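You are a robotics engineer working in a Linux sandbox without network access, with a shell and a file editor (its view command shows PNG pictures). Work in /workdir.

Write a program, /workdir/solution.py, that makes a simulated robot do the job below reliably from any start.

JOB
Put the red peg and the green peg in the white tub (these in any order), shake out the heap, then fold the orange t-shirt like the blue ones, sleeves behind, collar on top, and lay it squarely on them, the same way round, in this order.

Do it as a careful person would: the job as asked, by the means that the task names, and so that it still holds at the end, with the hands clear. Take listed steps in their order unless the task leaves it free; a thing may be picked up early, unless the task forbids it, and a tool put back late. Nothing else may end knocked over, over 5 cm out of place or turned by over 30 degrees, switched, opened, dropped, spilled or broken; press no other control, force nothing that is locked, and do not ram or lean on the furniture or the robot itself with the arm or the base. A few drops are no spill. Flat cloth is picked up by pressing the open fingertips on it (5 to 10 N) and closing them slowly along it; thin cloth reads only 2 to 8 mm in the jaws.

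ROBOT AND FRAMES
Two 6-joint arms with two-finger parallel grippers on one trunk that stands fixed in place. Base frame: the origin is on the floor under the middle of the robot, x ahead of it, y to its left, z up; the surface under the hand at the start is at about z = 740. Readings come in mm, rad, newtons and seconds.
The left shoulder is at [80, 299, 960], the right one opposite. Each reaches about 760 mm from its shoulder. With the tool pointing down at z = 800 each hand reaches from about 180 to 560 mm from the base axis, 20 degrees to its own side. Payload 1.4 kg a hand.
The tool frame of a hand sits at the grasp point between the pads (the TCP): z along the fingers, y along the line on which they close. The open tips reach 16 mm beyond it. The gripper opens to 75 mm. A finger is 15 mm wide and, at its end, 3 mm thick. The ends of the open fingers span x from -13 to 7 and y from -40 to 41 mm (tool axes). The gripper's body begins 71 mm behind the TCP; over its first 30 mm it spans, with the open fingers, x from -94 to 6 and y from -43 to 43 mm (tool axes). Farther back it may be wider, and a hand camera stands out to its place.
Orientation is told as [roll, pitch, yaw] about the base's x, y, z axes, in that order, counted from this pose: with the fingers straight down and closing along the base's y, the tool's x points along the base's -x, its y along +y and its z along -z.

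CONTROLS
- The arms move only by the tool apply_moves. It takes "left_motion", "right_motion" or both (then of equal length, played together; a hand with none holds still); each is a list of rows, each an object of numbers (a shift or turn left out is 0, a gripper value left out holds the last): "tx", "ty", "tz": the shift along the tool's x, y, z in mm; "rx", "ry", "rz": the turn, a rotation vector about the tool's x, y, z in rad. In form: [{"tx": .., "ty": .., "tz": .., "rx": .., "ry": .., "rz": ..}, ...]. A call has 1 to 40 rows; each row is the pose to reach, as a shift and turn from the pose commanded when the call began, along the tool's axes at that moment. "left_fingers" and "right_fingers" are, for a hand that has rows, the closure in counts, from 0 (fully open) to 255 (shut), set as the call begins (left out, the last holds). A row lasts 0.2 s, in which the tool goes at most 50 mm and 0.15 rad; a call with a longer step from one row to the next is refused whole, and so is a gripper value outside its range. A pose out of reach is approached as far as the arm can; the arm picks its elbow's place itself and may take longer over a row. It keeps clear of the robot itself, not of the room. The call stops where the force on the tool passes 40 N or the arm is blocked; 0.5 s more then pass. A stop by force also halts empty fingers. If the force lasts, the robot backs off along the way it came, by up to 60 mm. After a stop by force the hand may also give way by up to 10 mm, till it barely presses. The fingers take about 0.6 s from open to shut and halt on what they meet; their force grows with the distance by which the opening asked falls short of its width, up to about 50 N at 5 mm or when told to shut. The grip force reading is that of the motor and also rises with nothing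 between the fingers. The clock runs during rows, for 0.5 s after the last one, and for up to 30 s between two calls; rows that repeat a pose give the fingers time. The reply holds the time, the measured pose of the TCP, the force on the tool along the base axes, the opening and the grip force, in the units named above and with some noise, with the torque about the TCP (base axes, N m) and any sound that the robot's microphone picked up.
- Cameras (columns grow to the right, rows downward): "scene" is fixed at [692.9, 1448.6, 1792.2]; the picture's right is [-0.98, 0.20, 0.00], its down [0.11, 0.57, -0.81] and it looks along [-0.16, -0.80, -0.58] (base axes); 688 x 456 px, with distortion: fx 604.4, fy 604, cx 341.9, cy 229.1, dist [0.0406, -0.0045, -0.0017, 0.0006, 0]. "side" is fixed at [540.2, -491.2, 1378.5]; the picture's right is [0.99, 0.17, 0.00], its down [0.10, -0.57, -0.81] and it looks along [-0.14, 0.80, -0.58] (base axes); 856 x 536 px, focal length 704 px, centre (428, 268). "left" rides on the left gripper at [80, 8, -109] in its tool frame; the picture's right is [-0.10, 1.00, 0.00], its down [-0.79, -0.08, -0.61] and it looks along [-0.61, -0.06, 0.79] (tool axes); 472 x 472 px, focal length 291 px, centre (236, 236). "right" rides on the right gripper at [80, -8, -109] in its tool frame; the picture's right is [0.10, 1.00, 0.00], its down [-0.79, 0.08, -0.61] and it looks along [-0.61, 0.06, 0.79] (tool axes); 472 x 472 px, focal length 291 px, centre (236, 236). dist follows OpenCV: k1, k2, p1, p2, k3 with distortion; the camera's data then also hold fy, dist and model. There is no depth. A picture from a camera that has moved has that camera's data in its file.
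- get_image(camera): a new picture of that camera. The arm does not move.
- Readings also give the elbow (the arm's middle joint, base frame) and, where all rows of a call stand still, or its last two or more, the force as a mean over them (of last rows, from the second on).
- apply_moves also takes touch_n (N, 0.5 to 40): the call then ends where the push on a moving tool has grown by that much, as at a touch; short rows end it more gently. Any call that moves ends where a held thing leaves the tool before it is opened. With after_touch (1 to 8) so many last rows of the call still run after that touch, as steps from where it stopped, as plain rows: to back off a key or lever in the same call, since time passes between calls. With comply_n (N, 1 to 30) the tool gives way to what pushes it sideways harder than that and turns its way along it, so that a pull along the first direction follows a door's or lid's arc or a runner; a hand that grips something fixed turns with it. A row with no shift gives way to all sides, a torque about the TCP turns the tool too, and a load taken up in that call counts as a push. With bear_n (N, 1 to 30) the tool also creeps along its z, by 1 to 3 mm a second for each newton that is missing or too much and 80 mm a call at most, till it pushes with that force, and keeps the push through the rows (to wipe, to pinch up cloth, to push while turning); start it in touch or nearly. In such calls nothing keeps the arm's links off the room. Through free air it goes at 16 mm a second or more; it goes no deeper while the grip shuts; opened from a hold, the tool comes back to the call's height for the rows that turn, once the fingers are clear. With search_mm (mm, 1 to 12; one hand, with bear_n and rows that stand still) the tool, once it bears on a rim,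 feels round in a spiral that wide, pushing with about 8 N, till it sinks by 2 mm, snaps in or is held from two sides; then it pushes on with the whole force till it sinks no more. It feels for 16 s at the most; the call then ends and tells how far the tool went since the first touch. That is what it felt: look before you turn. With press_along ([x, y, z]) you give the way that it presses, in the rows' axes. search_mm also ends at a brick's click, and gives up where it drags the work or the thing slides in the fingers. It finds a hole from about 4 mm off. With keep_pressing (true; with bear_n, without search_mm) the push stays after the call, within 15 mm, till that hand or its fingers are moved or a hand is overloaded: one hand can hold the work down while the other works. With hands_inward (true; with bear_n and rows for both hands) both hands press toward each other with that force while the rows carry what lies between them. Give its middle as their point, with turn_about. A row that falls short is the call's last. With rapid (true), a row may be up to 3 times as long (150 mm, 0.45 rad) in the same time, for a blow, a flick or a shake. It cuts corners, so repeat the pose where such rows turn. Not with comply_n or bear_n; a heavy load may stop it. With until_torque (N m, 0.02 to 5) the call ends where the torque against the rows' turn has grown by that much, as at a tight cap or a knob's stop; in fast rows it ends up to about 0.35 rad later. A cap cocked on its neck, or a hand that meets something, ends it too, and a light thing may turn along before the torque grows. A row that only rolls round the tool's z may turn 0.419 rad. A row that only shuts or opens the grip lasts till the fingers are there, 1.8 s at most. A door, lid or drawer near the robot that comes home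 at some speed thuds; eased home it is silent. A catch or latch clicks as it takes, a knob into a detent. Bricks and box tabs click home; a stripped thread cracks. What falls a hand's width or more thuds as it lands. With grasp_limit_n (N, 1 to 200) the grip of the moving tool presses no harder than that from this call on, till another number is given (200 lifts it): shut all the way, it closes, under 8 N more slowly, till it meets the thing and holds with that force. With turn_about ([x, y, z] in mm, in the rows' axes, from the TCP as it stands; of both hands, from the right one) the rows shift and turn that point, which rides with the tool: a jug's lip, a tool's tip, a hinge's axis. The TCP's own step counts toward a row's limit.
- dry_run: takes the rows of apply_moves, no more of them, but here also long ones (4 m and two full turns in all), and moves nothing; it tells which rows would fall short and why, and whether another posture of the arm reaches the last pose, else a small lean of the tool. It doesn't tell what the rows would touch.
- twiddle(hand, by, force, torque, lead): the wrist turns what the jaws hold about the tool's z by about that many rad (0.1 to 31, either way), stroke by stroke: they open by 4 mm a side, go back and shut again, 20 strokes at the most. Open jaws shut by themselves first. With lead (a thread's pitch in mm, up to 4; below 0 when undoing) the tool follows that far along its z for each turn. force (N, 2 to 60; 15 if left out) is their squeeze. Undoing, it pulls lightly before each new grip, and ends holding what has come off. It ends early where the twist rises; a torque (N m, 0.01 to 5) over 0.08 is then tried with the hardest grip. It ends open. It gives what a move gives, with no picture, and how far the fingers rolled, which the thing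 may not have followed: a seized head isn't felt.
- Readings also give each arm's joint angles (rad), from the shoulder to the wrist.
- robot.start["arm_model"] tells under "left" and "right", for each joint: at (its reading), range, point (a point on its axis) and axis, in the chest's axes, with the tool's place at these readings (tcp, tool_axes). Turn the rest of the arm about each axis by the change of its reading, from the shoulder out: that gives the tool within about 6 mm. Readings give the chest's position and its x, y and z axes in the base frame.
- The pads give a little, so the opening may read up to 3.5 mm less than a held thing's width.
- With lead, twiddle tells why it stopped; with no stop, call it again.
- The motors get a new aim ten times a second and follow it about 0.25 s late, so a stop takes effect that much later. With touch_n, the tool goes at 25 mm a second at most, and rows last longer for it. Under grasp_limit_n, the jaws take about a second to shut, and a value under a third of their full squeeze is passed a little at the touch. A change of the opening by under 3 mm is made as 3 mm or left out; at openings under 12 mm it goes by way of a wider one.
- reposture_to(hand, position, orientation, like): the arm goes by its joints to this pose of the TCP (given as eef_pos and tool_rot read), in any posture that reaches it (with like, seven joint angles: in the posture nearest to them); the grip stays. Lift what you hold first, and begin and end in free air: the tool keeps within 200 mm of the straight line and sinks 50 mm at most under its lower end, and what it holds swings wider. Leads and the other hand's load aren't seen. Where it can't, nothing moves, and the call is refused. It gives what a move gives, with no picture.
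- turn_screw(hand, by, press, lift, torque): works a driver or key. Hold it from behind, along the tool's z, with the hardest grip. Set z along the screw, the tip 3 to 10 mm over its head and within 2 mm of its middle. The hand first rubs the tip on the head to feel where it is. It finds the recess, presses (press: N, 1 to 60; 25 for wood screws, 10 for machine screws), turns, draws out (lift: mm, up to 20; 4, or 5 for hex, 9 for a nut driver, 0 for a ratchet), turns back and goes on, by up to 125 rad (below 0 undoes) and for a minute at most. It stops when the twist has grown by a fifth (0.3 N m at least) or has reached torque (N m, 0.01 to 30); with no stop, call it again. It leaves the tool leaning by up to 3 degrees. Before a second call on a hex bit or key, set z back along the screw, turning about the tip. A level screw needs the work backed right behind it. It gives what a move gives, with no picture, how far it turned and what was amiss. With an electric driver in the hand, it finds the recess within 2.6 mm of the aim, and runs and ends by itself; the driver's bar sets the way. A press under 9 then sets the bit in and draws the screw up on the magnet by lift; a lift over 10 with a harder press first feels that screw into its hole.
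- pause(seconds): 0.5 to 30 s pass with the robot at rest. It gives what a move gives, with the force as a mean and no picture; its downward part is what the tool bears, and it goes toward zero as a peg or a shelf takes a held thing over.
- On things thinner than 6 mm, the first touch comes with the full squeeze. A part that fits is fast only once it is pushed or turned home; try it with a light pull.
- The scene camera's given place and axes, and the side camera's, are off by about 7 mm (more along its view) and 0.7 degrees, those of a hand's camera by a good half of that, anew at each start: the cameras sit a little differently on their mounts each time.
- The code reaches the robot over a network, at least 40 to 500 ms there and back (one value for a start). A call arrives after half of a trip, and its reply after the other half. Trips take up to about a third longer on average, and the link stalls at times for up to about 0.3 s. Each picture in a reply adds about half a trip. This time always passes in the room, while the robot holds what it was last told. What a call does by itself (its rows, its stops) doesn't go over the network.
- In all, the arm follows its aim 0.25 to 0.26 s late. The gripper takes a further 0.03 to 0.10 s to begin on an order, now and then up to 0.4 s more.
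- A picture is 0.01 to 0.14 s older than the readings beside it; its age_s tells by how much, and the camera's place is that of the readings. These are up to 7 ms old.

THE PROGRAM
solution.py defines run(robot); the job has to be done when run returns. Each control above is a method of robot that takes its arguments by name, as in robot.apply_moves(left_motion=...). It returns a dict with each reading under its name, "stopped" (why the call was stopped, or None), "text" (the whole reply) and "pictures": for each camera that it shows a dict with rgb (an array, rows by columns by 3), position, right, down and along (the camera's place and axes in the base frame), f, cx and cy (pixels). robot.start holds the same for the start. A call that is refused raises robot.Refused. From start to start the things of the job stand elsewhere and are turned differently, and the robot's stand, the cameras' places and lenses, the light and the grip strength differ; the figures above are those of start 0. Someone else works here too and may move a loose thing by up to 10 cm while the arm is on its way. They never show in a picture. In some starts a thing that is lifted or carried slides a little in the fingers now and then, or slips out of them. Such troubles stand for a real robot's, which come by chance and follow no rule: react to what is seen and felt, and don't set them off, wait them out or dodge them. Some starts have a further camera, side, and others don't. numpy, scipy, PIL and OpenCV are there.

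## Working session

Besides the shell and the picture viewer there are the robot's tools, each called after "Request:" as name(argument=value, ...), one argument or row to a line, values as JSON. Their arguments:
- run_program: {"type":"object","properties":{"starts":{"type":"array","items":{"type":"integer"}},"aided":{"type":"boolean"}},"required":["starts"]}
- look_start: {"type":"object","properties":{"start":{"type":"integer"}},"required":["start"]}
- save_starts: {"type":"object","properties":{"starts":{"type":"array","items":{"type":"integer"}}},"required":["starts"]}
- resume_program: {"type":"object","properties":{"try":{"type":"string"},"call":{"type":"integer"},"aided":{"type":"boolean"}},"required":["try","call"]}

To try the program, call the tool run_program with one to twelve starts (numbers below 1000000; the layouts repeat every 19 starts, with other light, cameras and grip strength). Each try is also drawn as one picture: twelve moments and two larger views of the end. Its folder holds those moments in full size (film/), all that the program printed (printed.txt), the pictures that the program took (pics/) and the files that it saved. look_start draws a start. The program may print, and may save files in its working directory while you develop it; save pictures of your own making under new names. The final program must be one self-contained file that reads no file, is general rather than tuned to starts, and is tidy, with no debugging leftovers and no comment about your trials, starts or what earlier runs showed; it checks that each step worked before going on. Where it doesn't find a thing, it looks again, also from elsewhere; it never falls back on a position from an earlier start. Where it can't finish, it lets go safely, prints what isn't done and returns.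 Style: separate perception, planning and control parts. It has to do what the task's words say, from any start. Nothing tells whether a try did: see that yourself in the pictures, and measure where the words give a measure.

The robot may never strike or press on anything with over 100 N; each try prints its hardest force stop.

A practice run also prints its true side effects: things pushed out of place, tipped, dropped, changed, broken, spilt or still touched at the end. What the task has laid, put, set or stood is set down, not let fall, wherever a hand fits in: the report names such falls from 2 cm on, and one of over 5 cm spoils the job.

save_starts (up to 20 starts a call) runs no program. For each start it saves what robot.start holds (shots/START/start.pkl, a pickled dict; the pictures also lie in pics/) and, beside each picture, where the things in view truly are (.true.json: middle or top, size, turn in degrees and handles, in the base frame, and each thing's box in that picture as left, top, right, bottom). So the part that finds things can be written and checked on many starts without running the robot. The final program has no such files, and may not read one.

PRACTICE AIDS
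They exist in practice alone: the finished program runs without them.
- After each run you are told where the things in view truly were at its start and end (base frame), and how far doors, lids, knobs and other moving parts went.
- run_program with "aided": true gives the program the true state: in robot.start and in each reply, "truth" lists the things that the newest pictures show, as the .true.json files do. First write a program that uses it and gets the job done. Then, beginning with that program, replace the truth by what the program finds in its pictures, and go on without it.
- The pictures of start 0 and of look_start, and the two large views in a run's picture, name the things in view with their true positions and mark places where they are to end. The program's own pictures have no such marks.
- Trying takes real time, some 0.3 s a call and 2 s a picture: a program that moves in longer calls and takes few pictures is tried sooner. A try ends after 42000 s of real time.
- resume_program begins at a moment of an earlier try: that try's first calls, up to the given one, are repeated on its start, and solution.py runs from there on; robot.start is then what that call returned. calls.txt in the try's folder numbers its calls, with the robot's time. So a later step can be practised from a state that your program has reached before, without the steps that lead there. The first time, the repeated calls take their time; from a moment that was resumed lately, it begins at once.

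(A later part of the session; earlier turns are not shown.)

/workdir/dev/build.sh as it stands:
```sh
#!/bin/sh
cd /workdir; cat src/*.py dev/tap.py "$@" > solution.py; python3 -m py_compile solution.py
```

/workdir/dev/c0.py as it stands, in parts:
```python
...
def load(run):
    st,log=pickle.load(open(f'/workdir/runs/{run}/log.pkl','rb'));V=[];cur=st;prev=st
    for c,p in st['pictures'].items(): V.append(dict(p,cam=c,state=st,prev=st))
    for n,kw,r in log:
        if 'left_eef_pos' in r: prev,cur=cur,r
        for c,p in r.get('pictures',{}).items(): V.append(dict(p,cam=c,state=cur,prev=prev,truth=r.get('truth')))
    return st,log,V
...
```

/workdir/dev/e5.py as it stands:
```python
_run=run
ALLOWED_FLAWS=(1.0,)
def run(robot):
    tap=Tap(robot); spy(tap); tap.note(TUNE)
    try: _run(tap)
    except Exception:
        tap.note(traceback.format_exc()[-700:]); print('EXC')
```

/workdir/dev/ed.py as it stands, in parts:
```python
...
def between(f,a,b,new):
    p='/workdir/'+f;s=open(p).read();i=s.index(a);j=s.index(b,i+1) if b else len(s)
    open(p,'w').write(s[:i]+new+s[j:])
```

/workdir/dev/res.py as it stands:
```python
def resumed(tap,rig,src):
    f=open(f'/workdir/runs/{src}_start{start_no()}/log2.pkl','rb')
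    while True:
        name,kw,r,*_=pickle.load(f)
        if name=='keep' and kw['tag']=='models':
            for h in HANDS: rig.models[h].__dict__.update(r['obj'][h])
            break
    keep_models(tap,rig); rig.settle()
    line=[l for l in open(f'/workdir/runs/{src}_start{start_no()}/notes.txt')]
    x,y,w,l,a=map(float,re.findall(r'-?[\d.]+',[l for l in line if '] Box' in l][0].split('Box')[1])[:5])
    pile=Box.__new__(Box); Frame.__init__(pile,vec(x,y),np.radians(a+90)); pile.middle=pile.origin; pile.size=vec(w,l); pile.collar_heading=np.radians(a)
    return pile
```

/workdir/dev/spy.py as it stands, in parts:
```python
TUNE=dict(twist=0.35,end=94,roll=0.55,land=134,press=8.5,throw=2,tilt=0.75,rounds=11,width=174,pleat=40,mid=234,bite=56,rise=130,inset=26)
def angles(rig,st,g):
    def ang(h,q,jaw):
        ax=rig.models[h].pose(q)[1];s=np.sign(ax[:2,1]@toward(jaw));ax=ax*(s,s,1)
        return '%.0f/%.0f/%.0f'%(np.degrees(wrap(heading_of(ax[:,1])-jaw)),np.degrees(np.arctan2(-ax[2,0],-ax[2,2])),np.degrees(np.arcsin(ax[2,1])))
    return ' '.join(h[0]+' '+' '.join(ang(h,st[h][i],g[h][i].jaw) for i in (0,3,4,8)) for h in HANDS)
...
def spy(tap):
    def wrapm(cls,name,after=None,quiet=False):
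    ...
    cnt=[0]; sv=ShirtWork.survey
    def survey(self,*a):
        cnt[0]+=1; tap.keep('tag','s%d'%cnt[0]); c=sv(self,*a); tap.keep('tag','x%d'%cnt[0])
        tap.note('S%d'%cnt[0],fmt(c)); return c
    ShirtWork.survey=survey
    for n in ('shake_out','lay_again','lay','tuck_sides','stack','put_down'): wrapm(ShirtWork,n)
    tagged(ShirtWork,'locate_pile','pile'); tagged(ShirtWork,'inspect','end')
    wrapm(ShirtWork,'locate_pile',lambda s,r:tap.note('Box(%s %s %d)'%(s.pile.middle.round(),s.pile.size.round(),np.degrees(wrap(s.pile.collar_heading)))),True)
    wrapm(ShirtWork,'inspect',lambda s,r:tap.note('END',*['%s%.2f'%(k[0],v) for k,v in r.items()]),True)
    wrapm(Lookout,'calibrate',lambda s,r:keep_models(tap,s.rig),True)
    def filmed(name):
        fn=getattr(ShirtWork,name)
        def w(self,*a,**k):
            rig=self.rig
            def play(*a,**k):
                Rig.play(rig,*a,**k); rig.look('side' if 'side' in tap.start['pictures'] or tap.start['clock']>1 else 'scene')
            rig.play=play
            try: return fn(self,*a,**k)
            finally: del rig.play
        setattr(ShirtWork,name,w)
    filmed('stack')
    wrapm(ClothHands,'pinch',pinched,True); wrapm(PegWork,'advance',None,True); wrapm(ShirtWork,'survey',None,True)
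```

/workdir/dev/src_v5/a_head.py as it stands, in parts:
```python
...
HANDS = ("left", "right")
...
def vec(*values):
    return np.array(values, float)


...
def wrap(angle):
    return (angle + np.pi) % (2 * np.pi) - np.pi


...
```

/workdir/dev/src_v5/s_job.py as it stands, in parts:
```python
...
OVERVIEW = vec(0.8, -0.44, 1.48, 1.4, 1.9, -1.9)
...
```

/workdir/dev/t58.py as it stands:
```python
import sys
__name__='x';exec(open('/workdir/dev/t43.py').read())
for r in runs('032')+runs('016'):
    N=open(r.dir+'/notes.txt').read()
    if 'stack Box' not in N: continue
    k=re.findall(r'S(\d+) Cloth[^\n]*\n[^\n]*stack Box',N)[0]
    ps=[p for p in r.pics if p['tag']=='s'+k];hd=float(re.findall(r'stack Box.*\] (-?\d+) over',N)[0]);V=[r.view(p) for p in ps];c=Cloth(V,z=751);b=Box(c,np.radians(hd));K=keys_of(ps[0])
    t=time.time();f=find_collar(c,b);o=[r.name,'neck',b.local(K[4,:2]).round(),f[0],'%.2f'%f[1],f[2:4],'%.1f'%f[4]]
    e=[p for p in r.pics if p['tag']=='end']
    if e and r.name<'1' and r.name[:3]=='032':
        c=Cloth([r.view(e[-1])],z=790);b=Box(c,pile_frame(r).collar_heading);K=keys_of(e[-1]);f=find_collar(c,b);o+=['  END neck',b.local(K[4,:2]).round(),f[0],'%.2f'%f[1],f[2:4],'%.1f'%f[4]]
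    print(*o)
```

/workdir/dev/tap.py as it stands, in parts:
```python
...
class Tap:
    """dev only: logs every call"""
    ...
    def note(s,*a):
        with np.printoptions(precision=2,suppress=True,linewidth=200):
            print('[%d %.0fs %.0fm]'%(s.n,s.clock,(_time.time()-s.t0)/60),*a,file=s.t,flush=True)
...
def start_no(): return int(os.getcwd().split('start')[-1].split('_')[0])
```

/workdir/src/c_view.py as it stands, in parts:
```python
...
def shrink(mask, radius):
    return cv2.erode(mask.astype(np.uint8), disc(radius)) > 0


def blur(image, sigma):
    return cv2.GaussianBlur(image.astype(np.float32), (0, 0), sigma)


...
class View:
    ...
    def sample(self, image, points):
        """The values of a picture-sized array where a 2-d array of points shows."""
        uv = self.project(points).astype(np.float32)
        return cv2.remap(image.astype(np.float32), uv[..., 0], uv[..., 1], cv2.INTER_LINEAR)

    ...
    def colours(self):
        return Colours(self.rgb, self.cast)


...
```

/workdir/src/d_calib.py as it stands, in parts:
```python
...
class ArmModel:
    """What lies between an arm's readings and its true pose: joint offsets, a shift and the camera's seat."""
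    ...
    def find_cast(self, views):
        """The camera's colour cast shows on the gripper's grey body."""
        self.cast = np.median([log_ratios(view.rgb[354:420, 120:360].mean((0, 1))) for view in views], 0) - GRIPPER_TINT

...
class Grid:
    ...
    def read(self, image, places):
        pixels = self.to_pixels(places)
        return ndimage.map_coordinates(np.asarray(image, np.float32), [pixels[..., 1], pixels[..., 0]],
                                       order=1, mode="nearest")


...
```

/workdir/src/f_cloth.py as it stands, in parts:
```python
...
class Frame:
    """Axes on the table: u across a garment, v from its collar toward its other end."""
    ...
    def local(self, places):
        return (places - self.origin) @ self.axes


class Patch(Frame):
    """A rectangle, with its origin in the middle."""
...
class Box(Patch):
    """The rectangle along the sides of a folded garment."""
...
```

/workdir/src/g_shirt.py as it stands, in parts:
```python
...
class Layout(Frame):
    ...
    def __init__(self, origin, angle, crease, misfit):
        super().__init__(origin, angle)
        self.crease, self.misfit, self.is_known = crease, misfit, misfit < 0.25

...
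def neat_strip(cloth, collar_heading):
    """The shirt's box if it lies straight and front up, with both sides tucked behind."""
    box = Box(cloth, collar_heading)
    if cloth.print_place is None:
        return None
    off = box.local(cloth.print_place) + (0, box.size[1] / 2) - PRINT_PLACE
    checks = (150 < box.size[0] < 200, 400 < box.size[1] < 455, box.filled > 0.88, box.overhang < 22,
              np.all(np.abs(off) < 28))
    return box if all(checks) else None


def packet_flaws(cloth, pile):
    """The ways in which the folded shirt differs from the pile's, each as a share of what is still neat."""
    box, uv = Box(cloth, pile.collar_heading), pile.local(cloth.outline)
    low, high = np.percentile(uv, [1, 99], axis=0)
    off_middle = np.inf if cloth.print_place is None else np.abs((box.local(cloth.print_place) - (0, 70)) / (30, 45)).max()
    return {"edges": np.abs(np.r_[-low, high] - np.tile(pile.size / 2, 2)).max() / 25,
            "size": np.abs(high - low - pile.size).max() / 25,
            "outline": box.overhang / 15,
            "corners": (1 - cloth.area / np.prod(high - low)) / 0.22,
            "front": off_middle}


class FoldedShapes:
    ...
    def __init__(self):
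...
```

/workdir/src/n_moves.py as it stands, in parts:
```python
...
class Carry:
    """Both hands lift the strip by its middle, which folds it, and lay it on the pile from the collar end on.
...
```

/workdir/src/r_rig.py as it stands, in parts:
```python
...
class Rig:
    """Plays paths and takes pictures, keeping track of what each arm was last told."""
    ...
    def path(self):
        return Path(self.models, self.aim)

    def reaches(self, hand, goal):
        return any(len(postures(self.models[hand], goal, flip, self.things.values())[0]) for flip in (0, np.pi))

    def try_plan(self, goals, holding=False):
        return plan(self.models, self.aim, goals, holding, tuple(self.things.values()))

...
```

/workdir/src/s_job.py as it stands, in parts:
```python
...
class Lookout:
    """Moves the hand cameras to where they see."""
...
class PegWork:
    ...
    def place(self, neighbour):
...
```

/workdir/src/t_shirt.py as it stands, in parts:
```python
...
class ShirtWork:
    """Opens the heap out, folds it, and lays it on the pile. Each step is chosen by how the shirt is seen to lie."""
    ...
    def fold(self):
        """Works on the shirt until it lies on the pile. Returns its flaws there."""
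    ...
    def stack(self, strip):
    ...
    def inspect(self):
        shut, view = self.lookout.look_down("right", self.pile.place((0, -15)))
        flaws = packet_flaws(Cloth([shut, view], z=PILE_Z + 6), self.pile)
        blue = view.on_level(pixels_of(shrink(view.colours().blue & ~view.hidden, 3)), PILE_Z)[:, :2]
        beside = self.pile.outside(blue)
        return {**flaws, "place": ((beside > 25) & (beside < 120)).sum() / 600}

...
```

```bash
cd /workdir && cat > /tmp/p3.py <<'E'
import sys;sys.path.insert(0,'/workdir/dev');from ed import *
between('src/g_shirt.py','def find_collar(','def neat_strip(','''def seams(cloth, places):
    """How much a raster of places on the cloth looks like thin dark lines, from -1 to 1."""
    points = np.dstack([places, np.full(places.shape[:2], cloth.z)])
    lines, sights = np.zeros((2, *places.shape[:2]))
    for view in cloth.views:
        inside = shrink(view.sample(view.colours().orange & ~view.hidden, points) > 0.5, 2)
        shade = view.sample(np.log(view.rgb[..., 1] + 4.0), points) * inside
        wide, narrow = (blur(shade, sigma) / (blur(inside, sigma) + 1e-4) for sigma in (2.0, 0.8))
        lines += np.clip((wide - narrow) / 0.02, -1, 1) * inside
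        sights += inside
    return blur(lines / np.maximum(sights, 1), 0.7)


def find_collar(cloth, box):
    """How far the U of the collar's seam lies beside the middle of a box's end, and how clearly it shows."""
    step = 1.5
    u, v = np.arange(-105, 105, step), np.arange(-15, 85, step)
    lines = seams(cloth, box.place(np.dstack(np.meshgrid(u, v - box.size[1] / 2))))
    across = np.arange(-51, 51.1, step)
    found = []
    for depth, slope in itertools.product(range(10, 42, 2), np.linspace(-0.25, 0.25, 11)):
        kernel = np.zeros((42, len(across)), np.float32)
        rise = depth * (0.7 * (across / 51) ** 2 + 0.3 * (across / 51) ** 4) + slope * across
        kernel[np.round(38 - rise / step).astype(int), np.arange(len(across))] = 1 / len(across)
        scores = cv2.filter2D(lines, -1, kernel, anchor=(len(across) // 2, 38), borderType=cv2.BORDER_CONSTANT)
        _, clarity, _, (column, _) = cv2.minMaxLoc(scores[v > 30])
        found.append((clarity - 0.3 * abs(slope), u[column]))
    return max(found)[::-1]


''')
E
python3 /tmp/p3.py; sed -i "s/,f\[2:4\],'%.1f'%f\[4\]//" dev/t58.py; time python3 dev/t58.py
```

```text
032_start48 neck [  -1. -208.] 16.5 0.28   END neck [   6. -116.] 9.0 0.59
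032_start49 neck [  33. -203.] 22.5 0.31   END neck [  60. -103.] 58.5 0.57
032_start50 neck [   7. -200.] 3.0 0.53   END neck [ -20. -115.] -37.5 0.68
032_start52 neck [   6. -217.] 18.0 0.42   END neck [  15. -118.] -6.0 0.44
032_start53 neck [   2. -210.] -7.5 0.61   END neck [  -1. -116.] 3.0 0.40
032_start54 neck [   3. -202.] -3.0 0.66   END neck [   8. -114.] 3.0 0.60
032_start55 neck [ -10. -206.] -1.5 0.61   END neck [ -10. -119.] -15.0 0.75
032_start56 neck [  -5. -206.] -15.0 0.70   END neck [  -6. -110.] -13.5 0.75
032_start57 neck [  -7. -203.] -16.5 0.46   END neck [ -12. -105.] -15.0 0.75
032_start58 neck [   3. -207.] 7.5 0.71   END neck [   9. -101.] 18.0 0.61
016_start36 neck [   6. -201.] -4.5 0.60
016_start37 neck [   5. -205.] -3.0 0.52
016_start38 neck [  -7. -208.] -3.0 0.39
016_start39 neck [  -8. -203.] 0.0 0.54
016_start42 neck [   7. -212.] 3.0 0.38
016_start44 neck [  10. -205.] -7.5 0.35
016_start45 neck [  11. -209.] 18.0 0.47
016_start46 neck [   8. -204.] 6.0 0.33
real	0m9.796s
user	0m9.733s
sys	0m0.436s
```

```bash
cd /workdir && cat > /tmp/p4.py <<'E'
import sys;sys.path.insert(0,'/workdir/dev');from ed import *
sub('src/g_shirt.py','''              np.all(np.abs(off) < 28))''','''              np.all(np.abs(off) < 28), abs(find_collar(cloth, box)[0]) < 22)''',
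'''    off_middle = np.inf if cloth.print_place is None else np.abs((box.local(cloth.print_place) - (0, 70)) / (30, 45)).max()
''','''    off_middle, clarity = find_collar(cloth, box)
''','''"front": off_middle}''','''"middle": abs(off_middle) / 25,
            "front": 0.3 / max(clarity, 0.1) + (cloth.print_place is None)}''')
sub('dev/res.py','''    pile=Box.__new__(Box); Frame.__init__(pile,vec(x,y),np.radians(a+90)); pile.middle=pile.origin; pile.size=vec(w,l); pile.collar_heading=np.radians(a)
    return pile''','''    return Patch(vec(x,y),np.radians(a+90),vec(w,l))''')
sub('dev/spy.py','''    wrapm(ShirtWork,'inspect',lambda s,r:tap.note('END',*['%s%.2f'%(k[0],v) for k,v in r.items()]),True)''','''    def ended(s,r):
        o=['%s%.2f'%(k[0],v) for k,v in r.items()]
        for t in tap.truth or []:
            if 'orange' in t['name']:
                C=s.pile.local(np.array(t['corners'])[:,:2]);K=s.pile.local(np.array(t['own_corners']+[t['neck']])[:,:2])
                o.append('| u %.0f %.0f f %.0f %.0f top %.0f open %.2f cuffs %.0f hem %.0f neck %.0f'%(C[:,0].max(),C[:,0].min(),-min(C[:,1].min(),K[4,1]),-C[:,1].max(),t['top_z']-782,t['lies_open'],K[2,0]-K[3,0],K[0,0]-K[1,0],K[4,0]))
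        tap.note('END',*o); print(*o)
    wrapm(ShirtWork,'inspect',ended,True)''',"    filmed('stack')","    if FILM: filmed('stack')","def angles(","FILM=True\ndef angles(")
E
python3 /tmp/p4.py; cat > dev/e13.py <<'E'
def run(robot):
    tap=Tap(robot); rig=Rig(tap); look=Lookout(rig); spy(tap)
    tap.note(TUNE)
    try:
        w=ShirtWork(rig,look); w.pile=resumed(tap,rig,SRC); rig.things={'pile':(w.pile.middle,155)}; w.strip_heading=0
        c=w.survey(); w.stack(Box(c,np.radians(38)*np.sign(c.print_place[1]-c.middle[1]))); w.inspect()
    except Exception:
        tap.note(traceback.format_exc()[-700:]); print(traceback.format_exc()[-300:])
SRC='032'
E
cat > dev/r.sh <<'E'
#!/bin/sh
cd /workdir; echo "TUNE.update($1)" > /tmp/tune.py; dev/build.sh dev/spy.py dev/res.py ${2:-dev/e13.py} /tmp/tune.py
E
chmod +x dev/r.sh; dev/build.sh dev/spy.py dev/e5.py; L=700 python3 dev/fake.py 1; dev/r.sh twist=0.4,roll=0.4
```

```text
ROOM 51 -6.879079043068259
ROOM 55 -0.7255892189904145
e0.50 s0.28 o0.09 c0.48 m0.96 f3.00 p0.00
Not done: folding the t-shirt onto the pile (it lies on the pile, but is off in its front).
 'w', 4) ('r', [630, -61], 'jaw', 133, 'w', 4)
[32 68s 0m] lay {l,r}
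[38 79s 0m] S4 Cloth(1400 sun)
[38 79s 0m] tuck_sides Cloth(1400 sun) Frame([ 469. -192.] 6)
[40 87s 0m]   pinched ('l', [335, 206], 'jaw', 6, 'w', 4) ('r', [376, -168], 'jaw', 6, 'w', 4)
[45 103s 0m] Box([ 473. -336.] [190. 229.] -7)
[48 106s 0m] S5 Cloth(684 sun)
[48 106s 0m] stack Box([471.  28.] [166. 415.] -38 over 4 fill 0.99)
[48 106s 0m] slant 0 swing 60.0 half 57 l 0/30/-0 42/72/24 49/93/32 0/37/40 r 0/-23/0 -52/-48/29 -50/-54/27 -0/-15/40
[52 113s 0m]   pinched ('l', [485, 89], 'jaw', -38, 'w', 4) ('r', [415, -1], 'jaw', 142, 'w', 4)
[64 131s 0m] END e0.50 s0.28 o0.09 c0.48 m0.96 f3.00 p0.00
[64 131s 0m] put_down
 6
```

Request:
resume_program(
  try="032_start57",
  call=87,
  aided=true,
)

```text
start 57: the program ran to its end; ended at 206 s after 25 calls; force stops 0; side effects: none; picture: runs/033_start57/film.png
truly, at the start (base frame, mm): red peg middle [489.0, 261.0, 748.0], turned -97.0 degrees; peg tub top [537.0, 406.0, 744.0], turned -81.0 degrees; green peg middle [546.0, 273.0, 748.0], turned -96.0 degrees; orange t-shirt middle [582.0, -11.0, 767.0], its own corners (two of the hem, then the upper outer ends) [[598.0, -42.0, 745.0], [603.0, -15.0, 741.0], [671.0, 49.0, 741.0], [486.0, -34.0, 742.0]], the middle of its top edge [570.0, 34.0, 743.0], 22% lying open; white tub middle [537.0, 406.0, 763.0], turned -81.0 degrees
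truly, at the end (base frame, mm): red peg middle [534.0, 425.0, 752.0], turned -171.0 degrees; peg tub top [536.0, 406.0, 744.0], turned -81.0 degrees; green peg middle [538.0, 393.0, 752.0], turned 16.0 degrees; orange t-shirt middle [498.0, -390.0, 798.0], its own corners (two of the hem, then the upper outer ends) [[525.0, -328.0, 793.0], [591.0, -392.0, 786.0], [539.0, -340.0, 783.0], [568.0, -367.0, 805.0]], the middle of its top edge [599.0, -324.0, 783.0], 29% lying open; folded blue t-shirt middle [508.0, -384.0, 771.0], turned -63.0 degrees; folded blue t-shirt middle [521.0, -389.0, 750.0], turned -66.0 degrees
e0.71 s0.97 o0.60 c0.90 m0.24 f0.37 p0.00 | u 104 -97 f 107 -127 top 46 open 0.29 cuffs 37 hem 87 neck 14
```

Request:
resume_program(
  try="032_start50",
  call=87,
  aided=true,
)

```text
start 50: the program ran to its end; ended at 201 s after 21 calls; force stops 0; side effects: none; picture: runs/034_start50/film.png
truly, at the start (base frame, mm): red peg middle [469.0, 265.0, 748.0], turned -109.0 degrees; peg tub top [533.0, 414.0, 744.0], turned -75.0 degrees; green peg middle [571.0, 254.0, 748.0], turned -70.0 degrees; orange t-shirt middle [582.0, -11.0, 767.0], its own corners (two of the hem, then the upper outer ends) [[598.0, -42.0, 745.0], [603.0, -15.0, 741.0], [671.0, 49.0, 741.0], [486.0, -34.0, 742.0]], the middle of its top edge [570.0, 34.0, 743.0], 22% lying open; white tub middle [533.0, 414.0, 763.0], turned -75.0 degrees
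truly, at the end (base frame, mm): red peg middle [541.0, 433.0, 752.0], turned -176.0 degrees; peg tub top [537.0, 412.0, 744.0], turned -79.0 degrees; green peg middle [546.0, 397.0, 752.0], turned -172.0 degrees; orange t-shirt middle [474.0, -395.0, 799.0], its own corners (two of the hem, then the upper outer ends) [[560.0, -350.0, 793.0], [553.0, -426.0, 791.0], [522.0, -369.0, 789.0], [550.0, -426.0, 799.0]], the middle of its top edge [585.0, -427.0, 783.0], 27% lying open; folded blue t-shirt middle [481.0, -399.0, 771.0], turned -97.0 degrees; folded blue t-shirt middle [490.0, -414.0, 750.0], turned -99.0 degrees
e0.49 s0.76 o0.47 c0.74 m1.14 f0.38 p0.00 | u 96 -86 f 105 -112 top 41 open 0.27 cuffs 54 hem 76 neck -15
```

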